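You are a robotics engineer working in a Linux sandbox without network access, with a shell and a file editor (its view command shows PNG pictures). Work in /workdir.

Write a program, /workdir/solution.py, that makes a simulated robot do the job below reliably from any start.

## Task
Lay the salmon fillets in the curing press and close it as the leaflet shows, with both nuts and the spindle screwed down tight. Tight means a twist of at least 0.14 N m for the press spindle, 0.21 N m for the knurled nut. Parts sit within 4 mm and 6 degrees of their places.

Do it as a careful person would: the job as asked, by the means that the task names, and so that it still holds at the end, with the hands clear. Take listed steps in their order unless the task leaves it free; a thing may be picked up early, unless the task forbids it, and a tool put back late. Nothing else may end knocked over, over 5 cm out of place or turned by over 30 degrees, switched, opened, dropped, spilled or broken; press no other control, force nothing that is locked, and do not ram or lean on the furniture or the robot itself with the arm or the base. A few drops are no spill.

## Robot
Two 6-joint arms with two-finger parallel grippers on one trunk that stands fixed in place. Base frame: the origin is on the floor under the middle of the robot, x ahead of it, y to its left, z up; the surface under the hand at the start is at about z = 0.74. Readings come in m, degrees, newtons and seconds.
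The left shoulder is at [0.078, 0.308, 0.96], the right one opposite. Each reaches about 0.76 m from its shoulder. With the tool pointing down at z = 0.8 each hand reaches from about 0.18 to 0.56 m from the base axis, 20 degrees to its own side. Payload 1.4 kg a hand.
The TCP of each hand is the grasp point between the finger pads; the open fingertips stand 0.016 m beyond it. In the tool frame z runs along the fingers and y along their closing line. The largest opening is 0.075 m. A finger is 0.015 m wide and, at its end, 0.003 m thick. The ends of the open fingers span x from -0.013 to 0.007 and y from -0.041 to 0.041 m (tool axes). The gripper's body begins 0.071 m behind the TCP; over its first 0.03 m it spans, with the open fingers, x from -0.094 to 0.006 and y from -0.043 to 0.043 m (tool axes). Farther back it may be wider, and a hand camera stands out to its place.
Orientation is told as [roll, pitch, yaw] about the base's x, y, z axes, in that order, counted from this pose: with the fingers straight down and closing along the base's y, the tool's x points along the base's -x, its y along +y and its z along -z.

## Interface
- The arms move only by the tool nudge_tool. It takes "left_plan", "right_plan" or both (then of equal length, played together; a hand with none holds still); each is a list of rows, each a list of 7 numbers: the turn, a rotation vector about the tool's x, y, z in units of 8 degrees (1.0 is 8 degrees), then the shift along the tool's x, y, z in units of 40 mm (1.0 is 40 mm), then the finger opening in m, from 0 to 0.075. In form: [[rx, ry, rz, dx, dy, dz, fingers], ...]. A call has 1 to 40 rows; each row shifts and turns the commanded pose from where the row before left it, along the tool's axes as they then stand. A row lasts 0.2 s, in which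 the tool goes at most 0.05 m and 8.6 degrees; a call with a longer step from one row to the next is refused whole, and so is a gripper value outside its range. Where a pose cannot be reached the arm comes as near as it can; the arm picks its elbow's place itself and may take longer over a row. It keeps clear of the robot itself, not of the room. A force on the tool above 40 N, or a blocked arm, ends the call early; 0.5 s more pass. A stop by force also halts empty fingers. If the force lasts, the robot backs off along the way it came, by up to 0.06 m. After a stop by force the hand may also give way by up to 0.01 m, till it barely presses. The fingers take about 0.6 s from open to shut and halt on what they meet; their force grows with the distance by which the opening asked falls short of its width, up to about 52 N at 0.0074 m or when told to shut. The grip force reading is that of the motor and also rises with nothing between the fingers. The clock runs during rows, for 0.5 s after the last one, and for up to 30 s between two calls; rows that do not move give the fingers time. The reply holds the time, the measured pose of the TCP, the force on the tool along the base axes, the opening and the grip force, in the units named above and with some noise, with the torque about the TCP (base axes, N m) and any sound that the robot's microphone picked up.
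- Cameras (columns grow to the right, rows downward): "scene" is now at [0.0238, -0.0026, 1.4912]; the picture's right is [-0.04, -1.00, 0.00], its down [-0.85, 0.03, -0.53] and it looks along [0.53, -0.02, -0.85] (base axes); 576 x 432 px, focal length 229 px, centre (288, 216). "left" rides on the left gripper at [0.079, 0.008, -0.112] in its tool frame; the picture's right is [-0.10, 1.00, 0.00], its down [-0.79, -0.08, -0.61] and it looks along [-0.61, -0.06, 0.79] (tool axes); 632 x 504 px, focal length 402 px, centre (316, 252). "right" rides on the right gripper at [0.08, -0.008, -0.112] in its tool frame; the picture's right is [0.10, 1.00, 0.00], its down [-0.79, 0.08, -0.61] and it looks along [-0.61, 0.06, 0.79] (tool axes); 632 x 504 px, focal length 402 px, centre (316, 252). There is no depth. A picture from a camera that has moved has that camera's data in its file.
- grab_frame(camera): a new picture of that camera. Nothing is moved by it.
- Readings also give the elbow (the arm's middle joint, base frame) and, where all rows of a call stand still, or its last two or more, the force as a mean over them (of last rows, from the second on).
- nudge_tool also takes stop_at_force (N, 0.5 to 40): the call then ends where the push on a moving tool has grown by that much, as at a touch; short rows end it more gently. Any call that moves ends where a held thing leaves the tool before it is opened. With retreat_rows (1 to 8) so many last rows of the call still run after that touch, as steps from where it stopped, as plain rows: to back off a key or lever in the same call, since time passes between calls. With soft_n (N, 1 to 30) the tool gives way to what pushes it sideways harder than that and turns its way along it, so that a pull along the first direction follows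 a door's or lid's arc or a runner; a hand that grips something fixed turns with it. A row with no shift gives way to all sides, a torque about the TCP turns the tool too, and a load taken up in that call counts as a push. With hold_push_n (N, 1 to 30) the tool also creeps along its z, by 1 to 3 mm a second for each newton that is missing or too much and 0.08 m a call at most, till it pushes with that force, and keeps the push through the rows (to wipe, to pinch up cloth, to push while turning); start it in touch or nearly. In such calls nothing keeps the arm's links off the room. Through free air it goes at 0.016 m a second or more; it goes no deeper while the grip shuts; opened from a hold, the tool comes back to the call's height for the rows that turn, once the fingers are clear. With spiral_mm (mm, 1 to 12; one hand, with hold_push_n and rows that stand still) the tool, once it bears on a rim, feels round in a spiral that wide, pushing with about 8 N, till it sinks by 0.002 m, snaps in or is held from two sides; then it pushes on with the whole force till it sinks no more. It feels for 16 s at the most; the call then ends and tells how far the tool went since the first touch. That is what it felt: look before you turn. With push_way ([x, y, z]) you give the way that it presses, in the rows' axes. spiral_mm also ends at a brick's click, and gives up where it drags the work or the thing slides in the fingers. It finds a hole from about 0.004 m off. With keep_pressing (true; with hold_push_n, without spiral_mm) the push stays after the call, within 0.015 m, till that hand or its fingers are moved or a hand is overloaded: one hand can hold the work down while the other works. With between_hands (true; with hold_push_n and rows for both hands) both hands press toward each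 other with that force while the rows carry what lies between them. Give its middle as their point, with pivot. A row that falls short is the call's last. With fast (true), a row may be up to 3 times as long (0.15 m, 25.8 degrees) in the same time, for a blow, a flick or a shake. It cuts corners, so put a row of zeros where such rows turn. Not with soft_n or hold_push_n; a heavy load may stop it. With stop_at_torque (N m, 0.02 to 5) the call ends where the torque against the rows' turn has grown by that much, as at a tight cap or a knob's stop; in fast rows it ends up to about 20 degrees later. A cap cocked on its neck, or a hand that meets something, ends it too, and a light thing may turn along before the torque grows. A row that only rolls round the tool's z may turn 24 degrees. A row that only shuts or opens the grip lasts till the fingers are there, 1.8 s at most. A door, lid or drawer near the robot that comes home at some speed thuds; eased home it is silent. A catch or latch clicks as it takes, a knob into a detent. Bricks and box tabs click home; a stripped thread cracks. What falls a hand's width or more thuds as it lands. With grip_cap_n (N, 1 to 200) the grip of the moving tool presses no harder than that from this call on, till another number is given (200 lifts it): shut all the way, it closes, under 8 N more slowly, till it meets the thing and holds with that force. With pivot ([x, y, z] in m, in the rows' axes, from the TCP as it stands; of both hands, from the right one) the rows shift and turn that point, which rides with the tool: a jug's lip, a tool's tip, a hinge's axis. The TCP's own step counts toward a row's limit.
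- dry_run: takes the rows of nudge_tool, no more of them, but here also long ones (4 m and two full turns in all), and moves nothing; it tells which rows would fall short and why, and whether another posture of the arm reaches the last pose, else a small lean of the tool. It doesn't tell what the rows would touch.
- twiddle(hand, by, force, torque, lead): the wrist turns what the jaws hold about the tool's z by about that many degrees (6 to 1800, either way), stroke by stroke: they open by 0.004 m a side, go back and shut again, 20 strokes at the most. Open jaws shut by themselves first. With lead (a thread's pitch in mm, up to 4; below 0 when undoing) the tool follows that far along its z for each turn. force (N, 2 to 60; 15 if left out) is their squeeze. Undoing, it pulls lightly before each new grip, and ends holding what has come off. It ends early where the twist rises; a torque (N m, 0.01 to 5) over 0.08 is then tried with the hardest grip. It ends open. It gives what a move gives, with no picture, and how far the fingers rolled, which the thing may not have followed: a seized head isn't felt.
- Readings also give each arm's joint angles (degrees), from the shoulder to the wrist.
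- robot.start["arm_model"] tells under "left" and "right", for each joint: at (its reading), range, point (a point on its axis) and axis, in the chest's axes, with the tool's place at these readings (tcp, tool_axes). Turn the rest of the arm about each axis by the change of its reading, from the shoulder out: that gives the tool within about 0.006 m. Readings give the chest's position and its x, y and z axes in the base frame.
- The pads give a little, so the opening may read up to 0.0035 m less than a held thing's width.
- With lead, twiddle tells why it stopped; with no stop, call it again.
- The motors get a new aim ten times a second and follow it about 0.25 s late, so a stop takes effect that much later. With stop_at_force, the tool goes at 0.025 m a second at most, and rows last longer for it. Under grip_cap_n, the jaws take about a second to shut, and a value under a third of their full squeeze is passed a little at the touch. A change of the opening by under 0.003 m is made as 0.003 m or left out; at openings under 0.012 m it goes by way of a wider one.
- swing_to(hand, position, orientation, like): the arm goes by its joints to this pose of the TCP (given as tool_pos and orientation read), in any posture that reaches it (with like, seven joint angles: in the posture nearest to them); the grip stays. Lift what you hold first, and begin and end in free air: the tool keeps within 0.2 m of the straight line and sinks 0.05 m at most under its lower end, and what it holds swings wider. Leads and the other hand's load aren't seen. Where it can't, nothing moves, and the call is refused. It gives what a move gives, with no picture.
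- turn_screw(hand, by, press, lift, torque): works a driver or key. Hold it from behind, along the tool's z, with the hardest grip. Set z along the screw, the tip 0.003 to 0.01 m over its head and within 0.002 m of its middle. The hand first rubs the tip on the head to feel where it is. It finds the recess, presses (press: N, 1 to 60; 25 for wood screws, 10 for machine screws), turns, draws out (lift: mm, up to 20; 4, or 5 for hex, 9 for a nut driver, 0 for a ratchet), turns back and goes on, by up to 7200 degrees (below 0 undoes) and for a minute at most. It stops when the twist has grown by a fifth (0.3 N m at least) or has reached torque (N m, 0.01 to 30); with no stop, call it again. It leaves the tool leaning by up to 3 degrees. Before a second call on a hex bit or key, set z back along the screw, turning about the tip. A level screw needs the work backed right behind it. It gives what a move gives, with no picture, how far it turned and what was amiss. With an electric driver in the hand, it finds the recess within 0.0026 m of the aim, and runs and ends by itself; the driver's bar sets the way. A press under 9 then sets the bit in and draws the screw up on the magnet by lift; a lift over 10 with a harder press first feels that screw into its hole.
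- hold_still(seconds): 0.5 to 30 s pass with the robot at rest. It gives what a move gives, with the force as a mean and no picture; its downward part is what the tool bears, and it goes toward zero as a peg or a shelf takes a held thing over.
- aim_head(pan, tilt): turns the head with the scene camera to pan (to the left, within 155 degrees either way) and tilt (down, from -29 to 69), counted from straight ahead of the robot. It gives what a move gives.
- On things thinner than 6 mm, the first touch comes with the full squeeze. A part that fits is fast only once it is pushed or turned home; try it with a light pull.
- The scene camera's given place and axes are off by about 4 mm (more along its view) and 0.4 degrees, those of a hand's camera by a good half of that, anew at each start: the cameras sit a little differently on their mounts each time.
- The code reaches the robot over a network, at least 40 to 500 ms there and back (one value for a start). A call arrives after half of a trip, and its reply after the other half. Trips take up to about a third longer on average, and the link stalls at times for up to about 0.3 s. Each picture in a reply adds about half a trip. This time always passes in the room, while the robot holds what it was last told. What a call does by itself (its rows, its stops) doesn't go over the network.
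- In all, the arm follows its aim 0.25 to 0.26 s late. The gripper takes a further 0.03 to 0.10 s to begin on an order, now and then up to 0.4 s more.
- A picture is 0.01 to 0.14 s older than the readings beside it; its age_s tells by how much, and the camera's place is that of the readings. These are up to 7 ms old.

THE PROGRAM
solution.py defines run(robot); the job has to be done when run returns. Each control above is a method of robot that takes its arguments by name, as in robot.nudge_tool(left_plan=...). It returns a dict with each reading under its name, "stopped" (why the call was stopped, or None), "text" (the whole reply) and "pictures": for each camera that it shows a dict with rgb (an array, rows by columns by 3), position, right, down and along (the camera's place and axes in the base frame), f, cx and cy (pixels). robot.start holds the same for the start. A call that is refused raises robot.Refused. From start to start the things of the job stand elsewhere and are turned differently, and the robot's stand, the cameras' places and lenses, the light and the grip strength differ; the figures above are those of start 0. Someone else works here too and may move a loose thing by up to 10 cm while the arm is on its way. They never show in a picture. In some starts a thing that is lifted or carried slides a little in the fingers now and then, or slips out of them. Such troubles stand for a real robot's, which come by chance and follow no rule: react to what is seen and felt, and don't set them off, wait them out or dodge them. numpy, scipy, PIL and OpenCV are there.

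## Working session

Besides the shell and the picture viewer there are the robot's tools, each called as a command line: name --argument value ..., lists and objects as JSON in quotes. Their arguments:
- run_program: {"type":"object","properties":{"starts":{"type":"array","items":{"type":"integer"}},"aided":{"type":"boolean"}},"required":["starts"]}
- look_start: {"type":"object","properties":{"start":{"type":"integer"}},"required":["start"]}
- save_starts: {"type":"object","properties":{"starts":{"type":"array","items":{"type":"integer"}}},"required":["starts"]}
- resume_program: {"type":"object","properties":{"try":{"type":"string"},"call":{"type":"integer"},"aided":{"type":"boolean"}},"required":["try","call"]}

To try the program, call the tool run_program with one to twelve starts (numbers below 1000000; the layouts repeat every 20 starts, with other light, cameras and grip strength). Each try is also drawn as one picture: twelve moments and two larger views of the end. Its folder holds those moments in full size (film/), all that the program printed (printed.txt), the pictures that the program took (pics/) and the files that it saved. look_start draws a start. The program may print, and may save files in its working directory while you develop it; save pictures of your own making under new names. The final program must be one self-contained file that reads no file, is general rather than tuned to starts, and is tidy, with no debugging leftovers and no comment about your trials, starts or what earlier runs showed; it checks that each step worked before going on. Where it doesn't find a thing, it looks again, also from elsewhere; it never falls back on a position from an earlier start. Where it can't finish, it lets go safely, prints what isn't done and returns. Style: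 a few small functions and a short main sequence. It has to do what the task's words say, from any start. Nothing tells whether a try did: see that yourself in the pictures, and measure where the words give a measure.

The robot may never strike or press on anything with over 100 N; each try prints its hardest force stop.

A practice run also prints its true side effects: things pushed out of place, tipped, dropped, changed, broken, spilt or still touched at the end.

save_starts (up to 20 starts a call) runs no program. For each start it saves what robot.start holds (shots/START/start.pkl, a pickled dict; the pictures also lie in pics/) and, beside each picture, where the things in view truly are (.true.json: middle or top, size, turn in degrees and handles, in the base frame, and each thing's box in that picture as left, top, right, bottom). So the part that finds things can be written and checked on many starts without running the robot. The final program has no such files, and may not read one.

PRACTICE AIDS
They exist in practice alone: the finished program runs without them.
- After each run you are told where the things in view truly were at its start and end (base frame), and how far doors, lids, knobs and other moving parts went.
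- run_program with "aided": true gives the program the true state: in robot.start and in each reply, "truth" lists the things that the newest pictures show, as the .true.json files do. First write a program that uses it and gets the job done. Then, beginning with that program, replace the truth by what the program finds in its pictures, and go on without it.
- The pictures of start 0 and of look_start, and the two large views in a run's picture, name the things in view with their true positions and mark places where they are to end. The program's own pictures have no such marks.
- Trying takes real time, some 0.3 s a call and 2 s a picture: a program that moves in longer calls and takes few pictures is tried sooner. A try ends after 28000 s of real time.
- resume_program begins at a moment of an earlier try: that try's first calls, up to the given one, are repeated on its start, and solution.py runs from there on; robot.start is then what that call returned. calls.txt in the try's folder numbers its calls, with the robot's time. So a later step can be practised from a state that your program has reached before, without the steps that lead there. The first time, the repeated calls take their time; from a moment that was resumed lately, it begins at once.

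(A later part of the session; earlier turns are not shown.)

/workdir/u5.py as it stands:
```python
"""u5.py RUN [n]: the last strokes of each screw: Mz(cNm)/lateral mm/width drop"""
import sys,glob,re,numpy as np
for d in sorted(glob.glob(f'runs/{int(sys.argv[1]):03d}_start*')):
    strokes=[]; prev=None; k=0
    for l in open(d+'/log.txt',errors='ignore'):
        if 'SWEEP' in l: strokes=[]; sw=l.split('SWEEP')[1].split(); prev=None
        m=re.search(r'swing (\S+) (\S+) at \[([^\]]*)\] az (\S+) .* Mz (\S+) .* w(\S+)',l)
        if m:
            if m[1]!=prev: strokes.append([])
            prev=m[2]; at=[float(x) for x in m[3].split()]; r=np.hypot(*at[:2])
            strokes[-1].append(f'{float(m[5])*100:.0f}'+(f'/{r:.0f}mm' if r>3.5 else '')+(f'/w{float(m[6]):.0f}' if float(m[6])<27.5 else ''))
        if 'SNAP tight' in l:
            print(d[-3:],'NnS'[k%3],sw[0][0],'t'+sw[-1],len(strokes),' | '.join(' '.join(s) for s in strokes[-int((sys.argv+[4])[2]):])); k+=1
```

run_program --starts '[200,203,204,208,210,212,213,214,215,216,217,218]' --aided true

```text
start 200: the program ran to its end; ended at 1629 s after 913 calls; force stops 68, the hardest at 75 N; side effects: cure beam is still touched; picture: runs/044_start200/film.png
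truly, at the start (base frame, m): press base middle [0.483, 0.052, 0.822], turned -92.0 degrees; curing dish middle [0.41, 0.313, 0.758], turned -88.0 degrees; drain rack middle [0.551, 0.307, 0.769], turned -94.0 degrees; salmon fillet middle [0.419, -0.144, 0.761], turned -96.0 degrees; lemon slice middle [0.6, -0.437, 0.745], turned -83.0 degrees; cucumber slice middle [0.79, -0.255, 0.745], turned 90.0 degrees; salmon fillet middle [0.426, -0.273, 0.761], turned -150.0 degrees; lemon slice middle [0.347, -0.438, 0.745], turned 117.0 degrees; cucumber slice middle [0.475, -0.418, 0.745], turned 26.0 degrees; juniper sachet middle [0.367, 0.023, 0.749], turned -174.0 degrees; press plate middle [0.589, -0.182, 0.753], turned -172.0 degrees; press beam middle [0.637, 0.065, 0.75], turned -92.0 degrees; collar middle [0.554, 0.467, 0.744], turned 6.0 degrees; collar middle [0.649, 0.298, 0.744], turned -110.0 degrees; press spindle middle [0.728, -0.151, 0.756], turned -171.0 degrees; knurled nut middle [0.362, 0.144, 0.748], turned 136.0 degrees
truly, at the end (base frame, m): press base middle [0.494, 0.344, 0.822], turned -35.0 degrees; curing dish middle [0.494, 0.342, 0.782], turned -35.0 degrees; drain rack middle [0.496, 0.339, 0.797], turned 145.0 degrees; press plate middle [0.485, 0.316, 0.825], turned -31.0 degrees; thrust cap middle [0.436, 0.348, 0.838], turned 169.0 degrees; press beam middle [0.237, 0.503, 1.07], turned 46.0 degrees; collar middle [0.554, 0.467, 0.744], turned 6.0 degrees; collar middle [0.665, 0.324, 0.744], turned -120.0 degrees; press spindle middle [0.745, -0.151, 0.756], turned -159.0 degrees; knurled nut middle [0.362, 0.144, 0.748], turned 136.0 degrees; knurled nut middle [0.356, -0.058, 0.748], turned 17.0 degrees; fish board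 middle [0.41, -0.239, 0.744], turned -91.0 degrees; lemon peel tube middle [0.487, 0.72, 0.807], turned -90.0 degrees
Stopped, as the left arm was stopped: stopped in row 8 (left hand): the force on the tool passed its limit at 53 N (the readings are from after the stop); the commanded pose is now the measured one. Not done: press beam, collar, collar, knurled nut, knurled nut, press spindle

start 203: the program ran to its end; ended at 2674 s after 1331 calls; force stops 0; side effects: none; picture: runs/044_start203/film.png
truly, at the start (base frame, m): press base middle [0.517, 0.053, 0.822], turned -79.0 degrees; curing dish middle [0.435, 0.352, 0.758], turned -92.0 degrees; drain rack middle [0.568, 0.343, 0.769], turned -90.0 degrees; salmon fillet middle [0.743, -0.125, 0.753], turned 132.0 degrees; lemon slice middle [0.458, -0.331, 0.753], turned 6.0 degrees; cucumber slice middle [0.469, -0.446, 0.745], turned -91.0 degrees; salmon fillet middle [0.403, -0.2, 0.761], turned 73.0 degrees; lemon slice middle [0.384, -0.429, 0.745], turned 82.0 degrees; cucumber slice middle [0.553, -0.355, 0.745], turned -49.0 degrees; juniper sachet middle [0.353, 0.006, 0.749], turned -57.0 degrees; press plate middle [0.579, -0.201, 0.753], turned -87.0 degrees; thrust cap middle [0.766, -0.368, 0.748], turned 156.0 degrees; press beam middle [0.652, 0.04, 0.75], turned -90.0 degrees; collar middle [0.664, 0.408, 0.744], turned -109.0 degrees; collar middle [0.666, 0.223, 0.744], turned -115.0 degrees; press spindle middle [0.615, -0.434, 0.756], turned 0.0 degrees
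truly, at the end (base frame, m): press base middle [0.514, 0.049, 0.822], turned -81.0 degrees; curing dish middle [0.513, 0.047, 0.782], turned 99.0 degrees; drain rack middle [0.512, 0.05, 0.797], turned -80.0 degrees; salmon fillet middle [0.505, 0.096, 0.789], turned 100.0 degrees; salmon fillet middle [0.52, 0.006, 0.789], turned 101.0 degrees; press plate middle [0.515, 0.049, 0.825], turned -80.0 degrees; thrust cap middle [0.515, 0.049, 0.838], turned -156.0 degrees; press beam middle [0.515, 0.049, 0.878], turned -81.0 degrees; collar middle [0.495, 0.165, 0.892], turned -130.0 degrees; press spindle middle [0.515, 0.049, 0.885], turned 172.0 degrees; knurled nut middle [0.495, 0.165, 0.905], turned -14.0 degrees; knurled nut middle [0.533, -0.068, 0.905], turned 118.0 degrees; fish board middle [0.434, -0.261, 0.744], turned -93.0 degrees; lemon peel tube middle [0.487, 0.72, 0.807], turned -90.0 degrees
The press is packed and screwed down.

start 204: the program ran to its end; ended at 3804 s after 1743 calls; force stops 0; side effects: none; picture: runs/044_start204/film.png
truly, at the start (base frame, m): press base middle [0.488, 0.038, 0.822], turned -91.0 degrees; curing dish middle [0.37, 0.308, 0.758], turned -92.0 degrees; drain rack middle [0.5, 0.312, 0.769], turned -90.0 degrees; salmon fillet middle [0.354, -0.168, 0.761], turned -83.0 degrees; lemon slice middle [0.424, -0.321, 0.753], turned 94.0 degrees; cucumber slice middle [0.31, -0.453, 0.745], turned 149.0 degrees; salmon fillet middle [0.367, -0.241, 0.761], turned -77.0 degrees; lemon slice middle [0.31, -0.372, 0.749], turned -46.0 degrees; cucumber slice middle [0.518, -0.432, 0.745], turned 21.0 degrees; juniper sachet middle [0.315, 0.045, 0.749], turned 113.0 degrees; press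 plate middle [0.522, -0.215, 0.753], turned -90.0 degrees; thrust cap middle [0.709, -0.184, 0.748], turned 73.0 degrees; press beam middle [0.602, 0.04, 0.75], turned -90.0 degrees; collar middle [0.61, 0.235, 0.744], turned -105.0 degrees; press spindle middle [0.719, -0.285, 0.756], turned 68.0 degrees; knurled nut middle [0.369, 0.142, 0.748], turned 2.0 degrees
truly, at the end (base frame, m): press base middle [0.488, 0.039, 0.822], turned -92.0 degrees; curing dish middle [0.488, 0.038, 0.782], turned 88.0 degrees; drain rack middle [0.489, 0.04, 0.797], turned 88.0 degrees; salmon fillet middle [0.487, -0.007, 0.789], turned -92.0 degrees; salmon fillet middle [0.491, 0.085, 0.789], turned -92.0 degrees; press plate middle [0.49, 0.039, 0.825], turned -92.0 degrees; thrust cap middle [0.333, -0.005, 0.748], turned 55.0 degrees; press beam middle [0.488, 0.04, 0.878], turned -92.0 degrees; collar middle [0.491, 0.156, 0.892], turned 85.0 degrees; press spindle middle [0.488, 0.04, 0.885], turned -123.0 degrees; knurled nut middle [0.492, 0.157, 0.905], turned 38.0 degrees; knurled nut middle [0.485, -0.079, 0.905], turned 37.0 degrees; fish board middle [0.37, -0.261, 0.744], turned -80.0 degrees; lemon peel tube middle [0.437, 0.72, 0.807], turned -90.0 degrees; pink pepper tube middle [0.497, 0.72, 0.807], turned -90.0 degrees; cardamom tube middle [0.437, 0.775, 0.807], turned -90.0 degrees
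The press is packed and screwed down.

start 208: the program ran to its end; ended at 2524 s after 1300 calls; force stops 0; side effects: none; picture: runs/044_start208/film.png
truly, at the start (base frame, m): press base middle [0.513, 0.095, 0.822], turned -87.0 degrees; curing dish middle [0.416, 0.36, 0.758], turned -93.0 degrees; drain rack middle [0.565, 0.36, 0.769], turned -94.0 degrees; salmon fillet middle [0.44, -0.097, 0.761], turned 101.0 degrees; lemon slice middle [0.549, -0.3, 0.745], turned 12.0 degrees; cucumber slice middle [0.387, -0.395, 0.745], turned 90.0 degrees; salmon fillet middle [0.365, -0.228, 0.761], turned -32.0 degrees; lemon slice middle [0.472, -0.345, 0.751], turned 124.0 degrees; cucumber slice middle [0.745, -0.196, 0.745], turned 124.0 degrees; juniper sachet middle [0.368, 0.117, 0.749], turned -168.0 degrees; press plate middle [0.568, -0.152, 0.753], turned -91.0 degrees; thrust cap middle [0.747, -0.278, 0.748], turned 124.0 degrees; press beam middle [0.653, 0.106, 0.75], turned -92.0 degrees; collar middle [0.447, 0.508, 0.744], turned 60.0 degrees; press spindle middle [0.675, -0.106, 0.756], turned 89.0 degrees; knurled nut middle [0.351, 0.213, 0.748], turned -81.0 degrees
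truly, at the end (base frame, m): press base middle [0.512, 0.095, 0.822], turned -88.0 degrees; curing dish middle [0.513, 0.094, 0.782], turned 92.0 degrees; drain rack middle [0.512, 0.097, 0.797], turned 92.0 degrees; salmon fillet middle [0.514, 0.05, 0.789], turned 93.0 degrees; salmon fillet middle [0.51, 0.142, 0.789], turned 92.0 degrees; press plate middle [0.513, 0.095, 0.825], turned -88.0 degrees; thrust cap middle [0.513, 0.096, 0.838], turned -174.0 degrees; press beam middle [0.513, 0.094, 0.878], turned -88.0 degrees; collar middle [0.508, 0.213, 0.892], turned -34.0 degrees; press spindle middle [0.513, 0.094, 0.885], turned 122.0 degrees; knurled nut middle [0.508, 0.213, 0.905], turned -29.0 degrees; knurled nut middle [0.517, -0.023, 0.905], turned -17.0 degrees; fish board middle [0.422, -0.21, 0.744], turned -90.0 degrees
The press is packed and screwed down.

start 210: the program ran to its end; ended at 2790 s after 1417 calls; force stops 0; side effects: none; picture: runs/044_start210/film.png
truly, at the start (base frame, m): press base middle [0.477, 0.058, 0.822], turned -86.0 degrees; curing dish middle [0.369, 0.365, 0.758], turned -86.0 degrees; drain rack middle [0.517, 0.315, 0.769], turned -90.0 degrees; salmon fillet middle [0.765, -0.238, 0.753], turned -157.0 degrees; lemon slice middle [0.328, -0.166, 0.753], turned 157.0 degrees; cucumber slice middle [0.311, -0.371, 0.753], turned -68.0 degrees; salmon fillet middle [0.362, -0.256, 0.761], turned -64.0 degrees; lemon slice middle [0.348, -0.442, 0.745], turned 91.0 degrees; cucumber slice middle [0.588, -0.438, 0.745], turned -116.0 degrees; juniper sachet middle [0.324, 0.115, 0.749], turned 109.0 degrees; press plate middle [0.509, -0.202, 0.753], turned -94.0 degrees;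 thrust cap middle [0.474, -0.334, 0.748], turned -60.0 degrees; press beam middle [0.602, 0.04, 0.75], turned -90.0 degrees; collar middle [0.514, 0.444, 0.744], turned -9.0 degrees; press spindle middle [0.462, -0.405, 0.756], turned -76.0 degrees; knurled nut middle [0.329, 0.04, 0.748], turned 131.0 degrees
truly, at the end (base frame, m): press base middle [0.476, 0.058, 0.822], turned -86.0 degrees; curing dish middle [0.475, 0.058, 0.782], turned 94.0 degrees; drain rack middle [0.476, 0.059, 0.797], turned 94.0 degrees; salmon fillet middle [0.471, 0.105, 0.789], turned -85.0 degrees; salmon fillet middle [0.48, 0.012, 0.789], turned -88.0 degrees; press plate middle [0.475, 0.058, 0.825], turned -86.0 degrees; thrust cap middle [0.475, 0.058, 0.838], turned 33.0 degrees; press beam middle [0.475, 0.058, 0.878], turned -86.0 degrees; collar middle [0.466, 0.176, 0.892], turned -3.0 degrees; press spindle middle [0.475, 0.058, 0.885], turned 64.0 degrees; knurled nut middle [0.467, 0.176, 0.905], turned -163.0 degrees; knurled nut middle [0.485, -0.059, 0.905], turned -87.0 degrees; fish board middle [0.372, -0.26, 0.744], turned -90.0 degrees; lemon peel tube middle [0.437, 0.72, 0.807], turned -90.0 degrees; cardamom tube middle [0.437, 0.775, 0.807], turned -90.0 degrees; pink pepper tube middle [0.497, 0.72, 0.807], turned -90.0 degrees
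The press is packed and screwed down.

start 212: the program ran to its end; ended at 3103 s after 1680 calls; force stops 0; side effects: none; picture: runs/044_start212/film.png
truly, at the start (base frame, m): press base middle [0.529, 0.063, 0.822], turned -91.0 degrees; curing dish middle [0.418, 0.323, 0.758], turned -101.0 degrees; drain rack middle [0.578, 0.36, 0.769], turned -90.0 degrees; salmon fillet middle [0.345, -0.155, 0.76], turned 11.0 degrees; lemon slice middle [0.463, -0.188, 0.753], turned 168.0 degrees; cucumber slice middle [0.77, -0.151, 0.745], turned 20.0 degrees; salmon fillet middle [0.401, -0.268, 0.761], turned 77.0 degrees; lemon slice middle [0.397, -0.384, 0.753], turned -47.0 degrees; cucumber slice middle [0.719, -0.228, 0.745], turned 108.0 degrees; juniper sachet middle [0.351, 0.039, 0.749], turned -1.0 degrees; press plate middle [0.561, -0.198, 0.753], turned -92.0 degrees; thrust cap middle [0.547, -0.321, 0.748], turned -64.0 degrees; press beam middle [0.657, 0.032, 0.75], turned -89.0 degrees; collar middle [0.635, 0.238, 0.744], turned -106.0 degrees; press spindle middle [0.543, -0.418, 0.756], turned 36.0 degrees; knurled nut middle [0.415, 0.052, 0.748], turned -81.0 degrees
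truly, at the end (base frame, m): press base middle [0.527, 0.063, 0.822], turned -92.0 degrees; curing dish middle [0.527, 0.061, 0.782], turned 88.0 degrees; drain rack middle [0.529, 0.064, 0.797], turned -91.0 degrees; salmon fillet middle [0.527, 0.016, 0.789], turned 88.0 degrees; salmon fillet middle [0.53, 0.11, 0.789], turned 86.0 degrees; press plate middle [0.53, 0.062, 0.825], turned -91.0 degrees; thrust cap middle [0.531, 0.062, 0.838], turned -4.0 degrees; press beam middle [0.527, 0.063, 0.878], turned -92.0 degrees; collar middle [0.53, 0.18, 0.892], turned -69.0 degrees; press spindle middle [0.527, 0.063, 0.885], turned 102.0 degrees; knurled nut middle [0.531, 0.18, 0.905], turned -31.0 degrees; knurled nut middle [0.524, -0.055, 0.905], turned -92.0 degrees; fish board middle [0.421, -0.281, 0.744], turned -87.0 degrees; lemon peel tube middle [0.487, 0.72, 0.807], turned -90.0 degrees
The press is packed and screwed down.

start 213: the program ran to its end; ended at 2727 s after 1433 calls; force stops 1, the hardest at 52 N; side effects: none; picture: runs/044_start213/film.png
truly, at the start (base frame, m): press base middle [0.475, 0.05, 0.822], turned -86.0 degrees; curing dish middle [0.345, 0.331, 0.758], turned -91.0 degrees; drain rack middle [0.493, 0.335, 0.769], turned -101.0 degrees; salmon fillet middle [0.703, -0.149, 0.753], turned 121.0 degrees; lemon slice middle [0.425, -0.161, 0.753], turned 123.0 degrees; cucumber slice middle [0.41, -0.288, 0.753], turned -89.0 degrees; salmon fillet middle [0.327, -0.178, 0.761], turned -35.0 degrees; lemon slice middle [0.385, -0.432, 0.745], turned 10.0 degrees; cucumber slice middle [0.537, -0.425, 0.745], turned -38.0 degrees; juniper sachet middle [0.335, -0.008, 0.749], turned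 144.0 degrees; press plate middle [0.527, -0.22, 0.753], turned -89.0 degrees; press beam middle [0.602, 0.04, 0.75], turned -90.0 degrees; collar middle [0.51, 0.518, 0.744], turned -109.0 degrees; collar middle [0.609, 0.282, 0.744], turned -92.0 degrees; press spindle middle [0.742, -0.299, 0.756], turned 131.0 degrees; knurled nut middle [0.345, 0.097, 0.748], turned 140.0 degrees
truly, at the end (base frame, m): press base middle [0.475, 0.05, 0.822], turned -86.0 degrees; curing dish middle [0.475, 0.05, 0.782], turned 94.0 degrees; drain rack middle [0.475, 0.051, 0.797], turned -86.0 degrees; salmon fillet middle [0.47, 0.095, 0.789], turned 94.0 degrees; salmon fillet middle [0.478, 0.005, 0.789], turned -85.0 degrees; press plate middle [0.476, 0.051, 0.825], turned -86.0 degrees; thrust cap middle [0.475, 0.052, 0.838], turned -38.0 degrees; press beam middle [0.475, 0.05, 0.878], turned -86.0 degrees; collar middle [0.466, 0.168, 0.892], turned 179.0 degrees; press spindle middle [0.475, 0.05, 0.885], turned -175.0 degrees; knurled nut middle [0.484, -0.068, 0.905], turned 150.0 degrees; knurled nut middle [0.466, 0.168, 0.905], turned -43.0 degrees; lemon peel tube middle [0.437, 0.72, 0.807], turned -90.0 degrees; fish board middle [0.381, -0.244, 0.744], turned -89.0 degrees; cardamom tube middle [0.437, 0.775, 0.807], turned -90.0 degrees; pink pepper tube middle [0.497, 0.72, 0.807], turned -90.0 degrees
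The press is packed and screwed down.

start 214: the program ran to its end; ended at 2724 s after 1495 calls; force stops 0; side effects: none; picture: runs/044_start214/film.png
truly, at the start (base frame, m): press base middle [0.457, -0.01, 0.822], turned -90.0 degrees; curing dish middle [0.346, 0.247, 0.758], turned -89.0 degrees; drain rack middle [0.493, 0.267, 0.769], turned -80.0 degrees; salmon fillet middle [0.354, -0.217, 0.761], turned -89.0 degrees; lemon slice middle [0.336, -0.491, 0.745], turned 21.0 degrees; cucumber slice middle [0.392, -0.354, 0.753], turned -86.0 degrees; salmon fillet middle [0.359, -0.292, 0.761], turned -83.0 degrees; lemon slice middle [0.298, -0.372, 0.752], turned -108.0 degrees; cucumber slice middle [0.396, -0.41, 0.753], turned -46.0 degrees; juniper sachet middle [0.324, 0.0, 0.749], turned 83.0 degrees; press plate middle [0.504, -0.259, 0.753], turned -94.0 degrees; thrust cap middle [0.49, -0.447, 0.748], turned 156.0 degrees; press beam middle [0.698, -0.19, 0.75], turned -89.0 degrees; collar middle [0.536, 0.428, 0.744], turned -161.0 degrees; collar middle [0.583, 0.093, 0.744], turned -20.0 degrees; press spindle middle [0.685, -0.432, 0.756], turned 146.0 degrees
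truly, at the end (base frame, m): press base middle [0.457, -0.01, 0.822], turned -90.0 degrees; curing dish middle [0.456, -0.01, 0.782], turned -90.0 degrees; drain rack middle [0.458, -0.011, 0.797], turned -90.0 degrees; salmon fillet middle [0.456, -0.058, 0.789], turned -89.0 degrees; salmon fillet middle [0.457, 0.034, 0.789], turned -90.0 degrees; press plate middle [0.455, -0.012, 0.825], turned -90.0 degrees; thrust cap middle [0.455, -0.012, 0.838], turned -141.0 degrees; press beam middle [0.457, -0.011, 0.878], turned -90.0 degrees; collar middle [0.457, 0.108, 0.892], turned -156.0 degrees; collar middle [0.456, -0.128, 0.892], turned -6.0 degrees; press spindle middle [0.457, -0.011, 0.885], turned 165.0 degrees; knurled nut middle [0.457, 0.108, 0.905], turned -76.0 degrees; knurled nut middle [0.456, -0.128, 0.905], turned 18.0 degrees; fish board middle [0.36, -0.312, 0.744], turned -86.0 degrees; lemon peel tube middle [0.437, 0.67, 0.807], turned -90.0 degrees; cardamom tube middle [0.437, 0.725, 0.807], turned -90.0 degrees
The press is packed and screwed down.

start 215: the program ran to its end; ended at 2644 s after 1245 calls; force stops 0; side effects: none; picture: runs/044_start215/film.png
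truly, at the start (base frame, m): press base middle [0.469, -0.001, 0.822], turned -91.0 degrees; curing dish middle [0.379, 0.283, 0.758], turned -88.0 degrees; drain rack middle [0.571, 0.398, 0.769], turned 91.0 degrees; salmon fillet middle [0.384, -0.41, 0.761], turned 83.0 degrees; lemon slice middle [0.435, -0.486, 0.745], turned -73.0 degrees; cucumber slice middle [0.509, -0.432, 0.745], turned 112.0 degrees; salmon fillet middle [0.364, -0.281, 0.761], turned -90.0 degrees; lemon slice middle [0.365, -0.488, 0.745], turned 152.0 degrees; cucumber slice middle [0.48, -0.326, 0.745], turned -49.0 degrees; juniper sachet middle [0.321, 0.091, 0.749], turned 153.0 degrees; press plate middle [0.633, -0.244, 0.753], turned -4.0 degrees; thrust cap middle [0.72, -0.381, 0.748], turned -135.0 degrees; press beam middle [0.593, -0.011, 0.75], turned -92.0 degrees; collar middle [0.534, 0.209, 0.744], turned 180.0 degrees; collar middle [0.516, 0.276, 0.744], turned -69.0 degrees; press spindle middle [0.482, -0.211, 0.756], turned 117.0 degrees
truly, at the end (base frame, m): press base middle [0.469, 0.0, 0.822], turned -91.0 degrees; curing dish middle [0.469, 0.0, 0.782], turned -91.0 degrees; drain rack middle [0.471, 0.001, 0.797], turned 88.0 degrees; salmon fillet middle [0.471, 0.046, 0.789], turned 90.0 degrees; salmon fillet middle [0.47, -0.043, 0.789], turned -91.0 degrees; press plate middle [0.47, 0.001, 0.825], turned 89.0 degrees; thrust cap middle [0.47, 0.001, 0.838], turned -75.0 degrees; press beam middle [0.47, 0.0, 0.878], turned -91.0 degrees; collar middle [0.472, 0.118, 0.892], turned -129.0 degrees; press spindle middle [0.47, 0.0, 0.885], turned 118.0 degrees; knurled nut middle [0.472, 0.118, 0.905], turned -30.0 degrees; knurled nut middle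 [0.467, -0.117, 0.905], turned -97.0 degrees; fish board middle [0.363, -0.301, 0.744], turned -93.0 degrees; lemon peel tube middle [0.437, 0.67, 0.807], turned -90.0 degrees; cardamom tube middle [0.437, 0.725, 0.807], turned -90.0 degrees; pink pepper tube middle [0.497, 0.67, 0.807], turned -90.0 degrees
The press is packed and screwed down.

start 216: the program ran to its end; ended at 2597 s after 1121 calls; force stops 0; side effects: none; picture: runs/044_start216/film.png
truly, at the start (base frame, m): press base middle [0.472, 0.063, 0.822], turned -93.0 degrees; curing dish middle [0.378, 0.365, 0.758], turned -82.0 degrees; drain rack middle [0.517, 0.315, 0.769], turned -90.0 degrees; salmon fillet middle [0.293, -0.144, 0.758], turned -8.0 degrees; lemon slice middle [0.493, -0.35, 0.745], turned -120.0 degrees; cucumber slice middle [0.294, -0.36, 0.749], turned -32.0 degrees; salmon fillet middle [0.375, -0.269, 0.761], turned -10.0 degrees; lemon slice middle [0.442, -0.445, 0.745], turned 176.0 degrees; cucumber slice middle [0.735, -0.316, 0.745], turned -6.0 degrees; juniper sachet middle [0.329, 0.08, 0.749], turned 41.0 degrees; press plate middle [0.508, -0.198, 0.753], turned -95.0 degrees; thrust cap middle [0.701, -0.165, 0.748], turned 154.0 degrees; press beam middle [0.6, 0.04, 0.75], turned -91.0 degrees; collar middle [0.541, 0.451, 0.744], turned -120.0 degrees; press spindle middle [0.714, -0.013, 0.756], turned 137.0 degrees; knurled nut middle [0.321, 0.169, 0.748], turned 84.0 degrees
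truly, at the end (base frame, m): press base middle [0.472, 0.063, 0.822], turned -93.0 degrees; curing dish middle [0.471, 0.063, 0.782], turned 87.0 degrees; drain rack middle [0.472, 0.064, 0.797], turned 87.0 degrees; salmon fillet middle [0.47, 0.017, 0.789], turned 87.0 degrees; salmon fillet middle [0.474, 0.108, 0.789], turned 87.0 degrees; press plate middle [0.473, 0.063, 0.825], turned -93.0 degrees; thrust cap middle [0.473, 0.063, 0.838], turned -165.0 degrees; press beam middle [0.471, 0.063, 0.878], turned -93.0 degrees; collar middle [0.477, 0.181, 0.892], turned -160.0 degrees; press spindle middle [0.471, 0.063, 0.885], turned -77.0 degrees; knurled nut middle [0.478, 0.181, 0.905], turned 124.0 degrees; knurled nut middle [0.466, -0.055, 0.905], turned 37.0 degrees; fish board middle [0.372, -0.26, 0.744], turned -90.0 degrees; lemon peel tube middle [0.437, 0.72, 0.807], turned -90.0 degrees; cardamom tube middle [0.437, 0.775, 0.807], turned -90.0 degrees; pink pepper tube middle [0.497, 0.72, 0.807], turned -90.0 degrees
The press is packed and screwed down.

start 217: the program ran to its end; ended at 2296 s after 1220 calls; force stops 0; side effects: none; picture: runs/044_start217/film.png
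truly, at the start (base frame, m): press base middle [0.491, -0.016, 0.822], turned -91.0 degrees; curing dish middle [0.419, 0.326, 0.758], turned 78.0 degrees; drain rack middle [0.567, 0.265, 0.769], turned -90.0 degrees; salmon fillet middle [0.418, -0.228, 0.761], turned -92.0 degrees; lemon slice middle [0.498, -0.498, 0.745], turned 158.0 degrees; cucumber slice middle [0.352, -0.379, 0.751], turned 152.0 degrees; salmon fillet middle [0.42, -0.303, 0.761], turned -86.0 degrees; lemon slice middle [0.355, -0.461, 0.75], turned 158.0 degrees; cucumber slice middle [0.451, -0.423, 0.753], turned -49.0 degrees; juniper sachet middle [0.371, 0.162, 0.749], turned -97.0 degrees; press plate middle [0.566, -0.26, 0.753], turned -85.0 degrees; thrust cap middle [0.769, -0.249, 0.748], turned 98.0 degrees; press beam middle [0.658, 0.019, 0.75], turned -90.0 degrees; collar middle [0.468, 0.177, 0.744], turned 129.0 degrees; collar middle [0.657, 0.249, 0.744], turned -21.0 degrees; press spindle middle [0.773, -0.395, 0.756], turned -10.0 degrees
truly, at the end (base frame, m): press base middle [0.491, -0.015, 0.822], turned -91.0 degrees; curing dish middle [0.49, -0.014, 0.782], turned -91.0 degrees; drain rack middle [0.491, -0.016, 0.797], turned -91.0 degrees; salmon fillet middle [0.491, -0.061, 0.789], turned -90.0 degrees; salmon fillet middle [0.492, 0.03, 0.789], turned -91.0 degrees; press plate middle [0.489, -0.017, 0.825], turned -92.0 degrees; thrust cap middle [0.489, -0.018, 0.838], turned 127.0 degrees; press beam middle [0.491, -0.015, 0.878], turned -91.0 degrees; collar middle [0.488, -0.134, 0.892], turned 127.0 degrees; collar middle [0.493, 0.102, 0.892], turned -32.0 degrees; press spindle middle [0.491, -0.015, 0.885], turned 28.0 degrees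; knurled nut middle [0.493, 0.103, 0.905], turned -113.0 degrees; knurled nut middle [0.488, -0.133, 0.905], turned 132.0 degrees; fish board middle [0.42, -0.323, 0.744], turned -89.0 degrees; lemon peel tube middle [0.487, 0.67, 0.807], turned -90.0 degrees; cardamom tube middle [0.487, 0.725, 0.807], turned -90.0 degrees
The press is packed and screwed down.

start 218: the program ran to its end; ended at 1867 s after 971 calls; force stops 0; side effects: none; picture: runs/044_start218/film.png
truly, at the start (base frame, m): press base middle [0.457, -0.06, 0.822], turned -90.0 degrees; curing dish middle [0.384, 0.187, 0.758], turned 91.0 degrees; drain rack middle [0.517, 0.215, 0.769], turned -90.0 degrees; salmon fillet middle [0.386, -0.252, 0.761], turned -92.0 degrees; lemon slice middle [0.311, -0.557, 0.745], turned 99.0 degrees; cucumber slice middle [0.535, -0.54, 0.745], turned -65.0 degrees; salmon fillet middle [0.387, -0.327, 0.761], turned -86.0 degrees; lemon slice middle [0.358, -0.421, 0.753], turned 98.0 degrees; cucumber slice middle [0.447, -0.541, 0.745], turned -161.0 degrees; juniper sachet middle [0.339, -0.106, 0.749], turned 15.0 degrees; press plate middle [0.522, -0.315, 0.753], turned -90.0 degrees; thrust cap middle [0.697, -0.256, 0.748], turned -13.0 degrees; press beam middle [0.569, -0.023, 0.75], turned -89.0 degrees; collar middle [0.287, 0.23, 0.744], turned 101.0 degrees; collar middle [0.593, 0.354, 0.744], turned -70.0 degrees; press spindle middle [0.766, -0.122, 0.756], turned 4.0 degrees
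truly, at the end (base frame, m): press base middle [0.457, -0.06, 0.822], turned -90.0 degrees; curing dish middle [0.456, -0.059, 0.782], turned 90.0 degrees; drain rack middle [0.458, -0.062, 0.797], turned -90.0 degrees; salmon fillet middle [0.458, -0.108, 0.789], turned -90.0 degrees; lemon slice middle [0.434, -0.016, 0.807], turned 172.0 degrees; salmon fillet middle [0.458, -0.015, 0.789], turned -89.0 degrees; juniper sachet middle [0.458, -0.062, 0.785], turned -89.0 degrees; press plate middle [0.471, -0.066, 0.825], turned -91.0 degrees; thrust cap middle [0.471, -0.067, 0.838], turned 9.0 degrees; press beam middle [0.569, -0.023, 0.75], turned -89.0 degrees; collar middle [0.287, 0.23, 0.744], turned 101.0 degrees; collar middle [0.593, 0.354, 0.744], turned -70.0 degrees; press spindle middle [0.766, -0.122, 0.756], turned 4.0 degrees; knurled nut middle [0.322, 0.035, 0.748], turned 129.0 degrees; knurled nut middle [0.306, -0.181, 0.748], turned -103.0 degrees; lemon peel tube middle [0.437, 0.62, 0.807], turned -90.0 degrees
Stopped, as the press plate is not in its place. Not done: press plate, thrust cap, press beam, collar, collar, knurled nut, knurled nut, press spindle
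```

```bash
cd /workdir && cp -r src src_v13 && cat st.sh ev.sh lg.sh && for d in runs/044_start*; do echo "== ${d: -3}"; grep -E "PRINT" $d/log.txt | sed -E 's/; the commanded.*//; s/\(the readings.*//' | cut -c1-150 | awk '{k=$0; sub(/^\[[^]]*\]/,"",k); if (c[k]++<2) print}' | head -12; done
```

```text
#!/bin/bash
# st.sh RUN [starts]: troubles by start
r=$(printf %03d $1); shift
for d in $(if [ $# = 0 ]; then ls -dv runs/${r}_start*; else for s in $@; do echo runs/${r}_start$s; done; fi); do echo "== ${d#runs/} $(tail -1 $d/log.txt | cut -c1-40) takes $(grep -ac TAKE $d/log.txt) pulls $(grep -ac PULL $d/log.txt)"; grep -a -E "PRINT|Error" $d/log.txt | grep -a -v -E "PRINT (Stopped|The press)" | sed -E 's/^\[ *([0-9]+) [^]]*\] PRINT [^:]*: the /\1 /' | cut -c1-95 | awk '{c=$1; $1=""; if(!($0 in n)){o[++k]=$0; f[$0]=c}; n[$0]++} END{for(i=1;i<=k;i++) printf " %s:%s%s;", f[o[i]], o[i], (n[o[i]]>1?" x" n[o[i]]:""); if(k) print ""}'; done
#!/bin/bash
# ev.sh run start [from to]: events in one line
awk -v a=${3:-0} -v b=${4:-99999} '{n=$0; sub(/^\[ */,"",n); split(n,x," "); if (x[1]+0>=a && x[1]+0<=b) print}' runs/$(printf %03d $1)_start$2/log.txt | grep -a -E "TAKE|PULL|SPOT|PRINT|RESULT|UPSET|REFOUND|Error" | sed -E -e 's/^\[ *([0-9]+) +[0-9.]+\]/\1/' -e 's/TAKE (...)[a-z]* \[[^]]*\] (.)[a-z]* (R?)(OUGH)? cost ([0-9]+)[.0-9]* (w[0-9]+) lean ([0-9]+) tilt ([-0-9]+) swing ([-0-9]+).*/\1 \2\3 \6 l\7 t\8 s\9/' -e 's/ s-?0$//' -e 's/PULL (...).*/PULL \1/' -e 's/^[0-9]+ SPOT.*lean /> /' -e 's/PRINT [^:]*: the /! /' -e 's/(press|knurled|thrust|salmon) [a-z]+ ?//' -e 's/err\[[^]]*\]//' -e 's/ +/ /g' | awk '{k=$0; sub(/^[0-9]+ /,"",k); if(k==p){n++}else{if(n>1)printf " x%d",n; printf "%s%s",(NR>1?"; ":""),$0; n=1}; p=k} END{if(n>1)printf " x%d",n; print ""}'
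#!/bin/bash
# lg.sh run start from to
awk -v a=$3 -v b=$4 '{n=$0; sub(/^\[ */,"",n); split(n,x," "); if (x[1]+0>=a && x[1]+0<=b) print}' /workdir/runs/$(printf %03d $1)_start$2/log.txt | sed -E -e 's/^\[ *([0-9]+) +[0-9.]+\]/\1/' -e 's/look (.) [0-9.]+s/\1/' -e 's/ \| low:$//' -e 's/\[ +/[/g' -e 's/ +/ /g' -e 's/\.( |\])/\1/g' | cut -c1-170
== 200
[602 1117.2] PRINT press beam: the press beam has moved
[644 1174.7] PRINT press beam: the left arm cannot reach that far
[654 1195.2] PRINT press beam: the left arm was stopped: stopped in row 6 (left hand): the force on the tool passed its limit at 46 N 
[661 1206.8] PRINT press beam: the left arm was stopped: stopped in row 6 (left hand): the force on the tool passed its limit at 57 N 
[668 1218.6] PRINT press beam: the left arm was stopped: stopped in row 7 (left hand): the force on the tool passed its limit at 49 N 
[675 1230.1] PRINT press beam: the left arm was stopped: stopped in row 7 (left hand): the force on the tool passed its limit at 54 N 
[682 1241.4] PRINT press beam: the left arm was stopped: stopped in row 6 (left hand): the force on the tool passed its limit at 50 N 
[689 1252.4] PRINT press beam: the left arm was stopped: stopped in row 7 (left hand): the force on the tool passed its limit at 53 N 
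[696 1263.3] PRINT press beam: the left arm was stopped: stopped in row 6 (left hand): the force on the tool passed its limit at 50 N 
[704 1276.5] PRINT press beam: the left arm was stopped: stopped in row 7 (left hand): the force on the tool passed its limit at 49 N 
[712 1288.4] PRINT press beam: the left arm was stopped: stopped in row 7 (left hand): the force on the tool passed its limit at 45 N 
[720 1302.3] PRINT press beam: the left arm was stopped: stopped in row 8 (left hand): the force on the tool passed its limit at 54 N 
== 203
[173  333.5] PRINT salmon fillet: the right arm was stopped: stopped in row 4 (right hand): the held thing left the tool
[182  360.2] PRINT salmon fillet: there is no room at the salmon fillet
[196  388.0] PRINT salmon fillet: the salmon fillet is not in the hand as it should be
[1116 2191.5] PRINT press spindle: the press spindle has moved
[1120 2205.7] PRINT press spindle: the press spindle has moved
[1330 2669.8] PRINT The press is packed and screwed down.
== 204
[137  286.5] PRINT salmon fillet: the right arm cannot reach that far
[413  852.4] PRINT lemon slice: the right arm was stopped: stopped in row 7 (right hand): the held thing left the tool
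[631 1266.6] PRINT thrust cap: the thrust cap does not go on
[647 1316.9] PRINT thrust cap: the thrust cap has moved
[675 1371.4] PRINT thrust cap: the thrust cap has shifted in the hand
[771 1580.1] PRINT press beam: the press beam has moved
[859 1727.8] PRINT collar: the collar has shifted in the hand
[1378 2810.1] PRINT press spindle: the right arm was stopped: stopped in row 10 (right hand): the held thing left the tool
[1383 2824.7] PRINT press spindle: the press spindle is not where it was
[1388 2842.0] PRINT press spindle: the press spindle is not where it was
[1393 2858.8] PRINT press spindle: the press spindle has moved
[1403 2899.3] PRINT press spindle: the press spindle cannot be gripped
== 208
[178  336.7] PRINT salmon fillet: the salmon fillet is not where it was
[189  362.6] PRINT salmon fillet: the salmon fillet is not where it was
[538 1057.7] PRINT thrust cap: the thrust cap is not where it was
[547 1085.7] PRINT thrust cap: the thrust cap is not where it was
[551 1099.7] PRINT thrust cap: the thrust cap has moved
[1299 2520.4] PRINT The press is packed and screwed down.
== 210
[220  433.2] PRINT salmon fillet: the salmon fillet is not where it was
[233  469.1] PRINT salmon fillet: the salmon fillet is not where it was
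[264  559.8] PRINT salmon fillet: the salmon fillet is not in the hand as it should be
[656 1304.8] PRINT press beam: the press beam has moved
[1246 2398.2] PRINT press spindle: the press spindle does not go on
[1416 2785.7] PRINT The press is packed and screwed down.
== 212
[383  725.6] PRINT drain rack: there is no room at the drain rack
[776 1481.9] PRINT press beam: the press beam has moved
[874 1602.3] PRINT press beam: the press beam does not go on
[1679 3098.6] PRINT The press is packed and screwed down.
== 213
[ 82  164.2] PRINT drain rack: the left arm was stopped: stopped in row 7 (left hand): the held thing left the tool
[113  220.2] PRINT drain rack: the left arm was stopped: stopped in row 9 (left hand): the force on the tool passed its limit at 52 N 
[607 1152.8] PRINT thrust cap: the left arm was stopped: stopped in row 5 (left hand): the held thing left the tool
[669 1268.0] PRINT press beam: the press beam has moved
[673 1279.7] PRINT press beam: the press beam has moved
[1432 2723.1] PRINT The press is packed and screwed down.
== 214
[ 77  148.1] PRINT drain rack: the drain rack is not where it was
[642 1170.3] PRINT press beam: the press beam has moved
[784 1357.2] PRINT press beam: the right arm cannot reach that far
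[1322 2355.0] PRINT press spindle: the press spindle has moved
[1494 2719.8] PRINT The press is packed and screwed down.
== 215
[717 1460.5] PRINT knurled nut: the right arm was stopped: stopped in row 1 (right hand): the held thing left the tool
[724 1470.6] PRINT knurled nut: the knurled nut has moved
[1244 2639.3] PRINT The press is packed and screwed down.
== 216
[240  571.7] PRINT cucumber slice: the cucumber slice has moved
[960 2199.8] PRINT press spindle: the press spindle has moved
[1120 2592.5] PRINT The press is packed and screwed down.
== 217
[285  525.7] PRINT lemon slice: the lemon slice is not where it was
[1006 1862.0] PRINT press spindle: the press spindle has moved
[1009 1869.5] PRINT press spindle: the press spindle is not where it was
[1219 2290.7] PRINT The press is packed and screwed down.
== 218
[568 1091.7] PRINT press plate: the fingers have missed the press plate
[581 1116.4] PRINT press plate: the fingers have missed the press plate
[970 1863.1] PRINT Stopped, as the press plate is not in its place. Not done: press plate, thrust cap, press beam, collar, collar, knurled nut, knurle
```

```bash
cd /workdir && python3 audit.py 044 | cut -c1-220; python3 u5.py 044 3 | cut -c1-200 | sed 's#/w27##g'
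```

```text
200 dis 2.0 rac 5.1 sac 5.1 fil 5.4 fil 7.9 cuc 10.5 cuc 9.9 lem 11.9 lem 11.8 pla 21.2 cap 21.0/t90 bea 13.5/y-7/t5
203 dis 2.2 rac 2.2 sac 1.4 fil 2.7 fil 2.4 cuc 1.8 cuc 0.5 lem 0.9 lem 2.1 pla 1.0 cap 1.0 bea 1.0
204 dis 1.0 rac 1.4 sac 1.0 fil 0.6 fil 1.4 cuc 1.6 cuc 1.6 lem 1.8 lem 2.5 pla 2.0 cap 3.2 bea 1.0
208 dis 1.4 rac 2.0 sac 2.0 fil 1.0 fil 1.1 cuc 0.4 cuc 0.5 lem 0.9 lem 1.4 pla 1.0 cap 1.4 bea 1.4
210 dis 1.0 rac 1.0 sac 1.0 fil 0.8 fil 2.1 cuc 0.6 cuc 1.8 lem 3.6 lem 1.9 pla 1.0 cap 1.0 bea 1.0
212 dis 2.0 rac 2.2 sac 1.4 fil 1.9 fil 1.7 cuc 2.7 cuc 1.3 lem 1.6 lem 1.4 pla 3.2 cap 4.1 bea 0.0
213 dis 0.0 rac 1.0 sac 1.0 fil 0.9 fil 2.0 cuc 0.9 cuc 0.6 lem 2.2 lem 0.3 pla 1.4 cap 2.0 bea 0.0
214 dis 1.0 rac 1.4 sac 1.0 fil 2.2 fil 2.0 cuc 2.2 cuc 3.2 lem 2.2 lem 2.0 pla 2.8 cap 2.8 bea 1.0
215 dis 0.0 rac 2.2 sac 2.2 fil 3.5 fil 1.2 cuc 1.0 cuc 1.3 lem 1.3 lem 0.4 pla 1.4 cap 1.4 bea 1.0
216 dis 1.0 rac 1.0 sac 0.0 fil 0.4 fil 1.0 cuc 0.5 cuc 1.4 lem 1.2 lem 1.2 pla 1.0 cap 1.0 bea 1.0
217 dis 1.4 rac 1.0 sac 2.2 fil 0.8 fil 1.0 cuc 0.5 cuc 1.8 lem 0.4 lem 1.6 pla 2.8 cap 3.6 bea 0.0
218 dis 1.4 rac 2.2 sac 2.2 fil 2.2 fil 1.4 cuc 1.0 cuc 1.4 lem 1.0 lem 2.0 pla 15.2 cap 15.7
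203 N r t50 15 13 11 10 11 8 10 14 14 14 13 14 | 12 13 12 14 15 24 50 | 56
203 n l t30 13 9 9 10 6 9 8 7 11 12 10 10 10 | 10 8 10 9 12 14 35 63 | 55
203 S l t40 18 54 | 32 | 31/4mm
204 N r t30 14 9 13 6 8 12 10 11 12 12 11 11 13 | 8 13 13 8 11 31 63 | 48
204 n l t30 11 9 14 16 9/4mm 12/4mm 12/4mm 8 13 12 8 11 10 14 10/4mm 17/4mm | 11 10 10 9 10 8 18 29 59 | -5 
204 S l t40 17 11/8mm 11/8mm 10/8mm 10/8mm 10/8mm 17/9mm 31/9mm | 56/5mm | 52/4mm
208 N r t40 16 4 14 9 11 9 9 13 10 13 10 | 10 13 10 10 9 14 20 43 | 35 17 36/4mm 73/5mm
208 n l t30 12 9 8 7 12 10 12 7 7 9 9 3 12 20 34 | 29 8 50/4mm | 28 10 52/4mm
208 S l t40 16 44 | 47/6mm | 50/6mm
210 N r t30 14 10 8 11 11 6 9 6 10 11 13 27 6 | 18 -1 52 | 34 6 54/4mm
210 n l t30 11 11 9 11 10 9 10 10 8 18 14 14 12 9 8 | 11 8 12 12 8 11 12 14 25 57 | 29 3 51/4mm
210 S l t30 15 10 13 13 28 48 | 50 | 52
212 N r t40 16 10 5 10 6 8 12 11 15 15 14 | 11 13 9 10 20 52 | 18 37
212 n l t30 13 11 6 6 7 8 6/4mm 12/4mm 11/4mm 11/4mm 9/4mm 6/5mm 12/5mm | 11 10 8 16 7 11 14 26 51/4mm | -1 43/5mm
212 S l t40 19 32 | 40 | 52/4mm
213 N r t30 14 11 9 7 10 7 7 9 10 11 13 17 33 | 12/4mm 47 | 6 47/4mm
213 n l t30 12 11 10 6 12 8 7 7 10 13 24 51 | 42 | 38
213 S l t30 16 28 | 46 | 52
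214 N r t20 11 6 6 10 6 8 9 9 7 11 9 13 6 10 6 7 | -2 9 6 7 15 37 | 32 10 41
214 n l t20 11 8 6 8 10 12 11 9 10 12 10 6 8 10 11 8 | 7 10 11 10 18 38 | 25 -0 58
214 S l t40 16 26 | 18 43 | 24 53
215 N r t30 12 8 10 11 7 7 9 8 9 9 13 10 10 8 22 | 40 | 53
215 n l t30 12 7 11 11 12 10 6 12 11 8 10 16 11 15 | 10 9 9 12 10 11 9 10 12 26 20 4 50 | 11 40/4mm
215 S l t40 18 33 | 26 55 | 16 60/4mm
216 N r t30 12 12 14 11 11 8 11 11 13 10 16 15 13 12 | 8 10 12 12 8 8 14 10 15 27 47 | 57
216 n l t30 11 9 7 8 9 10 13 9 10 10 11 14 11 9 8 | 8 12 10 10 12 12 18 33 65 | 2 45/4mm
216 S l t30 15 14 28 33 | 25/4mm 40/5mm | 53/4mm
217 N r t30 12 8 8 12 8 14 6 11 11 12 9 16 7 11 27 | 44 | 45
217 n l t30 14 8 10 11 8 7 8 10 9 13 11 10/4mm | 12 9 11 9 11 17 44 | 61
217 S r t40 18 33 | 30 | 37
```

```bash
cd /workdir && ./ev.sh 44 200 590 660; ./lg.sh 44 200 606 656 | grep -v trim | cut -c1-160 | head -50
```

```text
602 ! has moved; 604 bea l w38 l0 t20; 644 ! left arm cannot reach that far; 654 ! left arm was stopped: stopped in row 6 (left hand): the force on the tool passed its limit at 46 N (the readings are from after the stop); the commanded pose is now the measured one
606 l w51.0 beam 0.97 err[-0 0 -0] tilt 0/0
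609 l w51.0 beam 0.98 err[-0 0 -0] tilt 0/0 | low: rack0.4
613 l w37.7 beam 0.99 err[0 1 -0] tilt 1/1 inhand [-20.7 0 27.4]
617 l w37.7 beam 0.99 err[-1 -1 -0] tilt 1/1 inhand [-20.8 0 27.4] off [-1.6 1.6 47.6] turn -0.2 lean 0.6
617 view r beam dist 0.34 az -130 el 31 2s
619 l w37.7 beam 0.99 err[-0 -1 -0] tilt 1/1 inhand [-20.8 0 27.4] off [-1.6 1.4 47.5] turn -0.2 lean 0.6
620 r w74.5 beam 0.96 err[-0 -0 -0] tilt 1/1 inhand [-20.5 0.1 27.2] off [-1.2 1.3 47.8] turn -0.2 lean 0.6 | low: leafle0.5 fillet0.5
623 l w37.7 beam 0.95 err[-1 -1 -0] tilt 2/2 inhand [-20.6 0.1 27.3] off [0.3 -1.4 46.5] turn 0.2 lean 2.3
624 r w74.5 beam 0.94 err[-0 -0 0] tilt 2/2 inhand [-20.1 0.1 26.8] off [1.2 -1.6 47.1] turn 0.2 lean 2.2 | low: leafle0.5 fillet0.5
627 creep [0.8 -0.1 -10.4] went [-0.3 0.8 -12.7] F [8.7 -3.5 0.7] -> [4.1 -2.1 -1.4]
628 l w37.7 beam 0.96 err[0 0 0] tilt 3/3 inhand [-20.2 0.1 26.8] off [0.8 1.2 33.1] turn 0.1 lean 2.9
629 r w74.5 beam 0.97 err[0 0 0] tilt 3/3 inhand [-20.2 0.1 26.8] off [0.9 1.1 33.2] turn 0.1 lean 2.9 | low: leafle0.5
631 l w37.7 beam 0.97 err[-0 0 0] tilt 1/1 inhand [-20.1 0.1 27 ] off [0.2 0.1 43.2] turn 0.2 lean 1.3
632 r w74.5 beam 0.98 err[-0 0 0] tilt 1/1 inhand [-20.2 0.1 27 ] off [-0.1 0.1 43.2] turn 0.2 lean 1.2 | low: leafle0.4 fillet0.5
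633 creep [0.4 0.1 -10.8] went [0.1 -1 -12.6] F [8.8 -2.3 -0.7] -> [7.6 -2.5 2.6]
634 l w37.7 beam 0.92 err[-0 -0 -2] tilt 2/3 inhand [-20.6 0.1 26.8] off [0.5 -1.5 30.3] turn 0.7 lean 2.3
635 r w74.5 beam 0.96 err[1 1 -1] tilt 2/3 inhand [-20.5 0.2 26.8] off [1.4 -2.3 31.2] turn 0.7 lean 2.2 | low: leafle0.5 fillet0.5
637 l w37.7 beam 0.76 err[-1 -1 -4] tilt 6/5 inhand [-21.8 0.1 25.5] off [-1.8 0.2 22.3] turn 0.5 lean 5.8 | low: block0.4
638 r w74.5 beam 0.93 err[-1 0 -0] tilt 5/5 inhand [-21.6 0.1 24.5] off [-0.6 -0.5 25.5] turn 0.6 lean 5.4 | low: leafle0.4 fillet0.5
640 l w37.7 beam 0.82 err[-1 -1 -3] tilt 5/5 inhand [-22.8 0 23.1] off [-1.8 -0.3 22.6] turn 0.4 lean 5.4
641 r w74.5 beam 0.95 err[1 1 -1] tilt 5/5 inhand [-22.8 0 23 ] off [0 -2.3 25 ] turn 0.4 lean 5.2 | low: leafle0.4 fillet0.5
643 l w37.7 beam 0.83 err[-0 2 -2] tilt 6/5 inhand [-24.4 0 21.2] off [0.8 -1.1 23.9] turn 0.5 lean 5.8
644 r w74.5 beam 0.96 err[1 1 -1] tilt 5/5 inhand [-24.4 0 21.3] off [0.2 -2.3 25.1] turn 0.4 lean 5.3 | low: leafle0.5 fillet0.5
644 PRINT press beam: the left arm cannot reach that far
646 l w37.7 beam 0.91 err[1 1 -0] tilt 5/5 inhand [-24.6 -0 21.4] off [0 -1.8 25.5] turn 0.4 lean 5.3
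646 NOT SEATED beam [0 -1.8 25.5] turn 0.4 lean 5.3
647 l w37.7 beam 0.93 err[1 1 -0] tilt 6/5 inhand [-24.9 -0 21.3] off [-0.1 -1.8 25.6] turn 0.5 lean 5.8
650 BASE MOVED nudge_tool (0.488, 0.062, 0.837, -87.0)
651 BASE MOVED nudge_tool (0.509, 0.301, 0.832, -43.0)
652 BASE MOVED nudge_tool (0.506, 0.303, 0.822, -42.0)
652 ! nudge_tool stopped in row 12 (left hand): the force on the tool passed its limit at 52 N (the readings are from after the stop); the commanded pose is now
654 ! nudge_tool stopped in row 6 (left hand): the force on the tool passed its limit at 46 N (the readings are from after the stop); the commanded pose is now 
654 PRINT press beam: the left arm was stopped: stopped in row 6 (left hand): the force on the tool passed its limit at 46 N (the readings are from after the st
656 l w37.7 beam 0.16 err[-160 173 -11] tilt 12/6 inhand [-24.9 -0 21.3] | low: beam0.2 plate0.1 base0.0 dish0.1 rack0.1 cap0.0 lemon0.0 fillet0.0 fillet0.1
```

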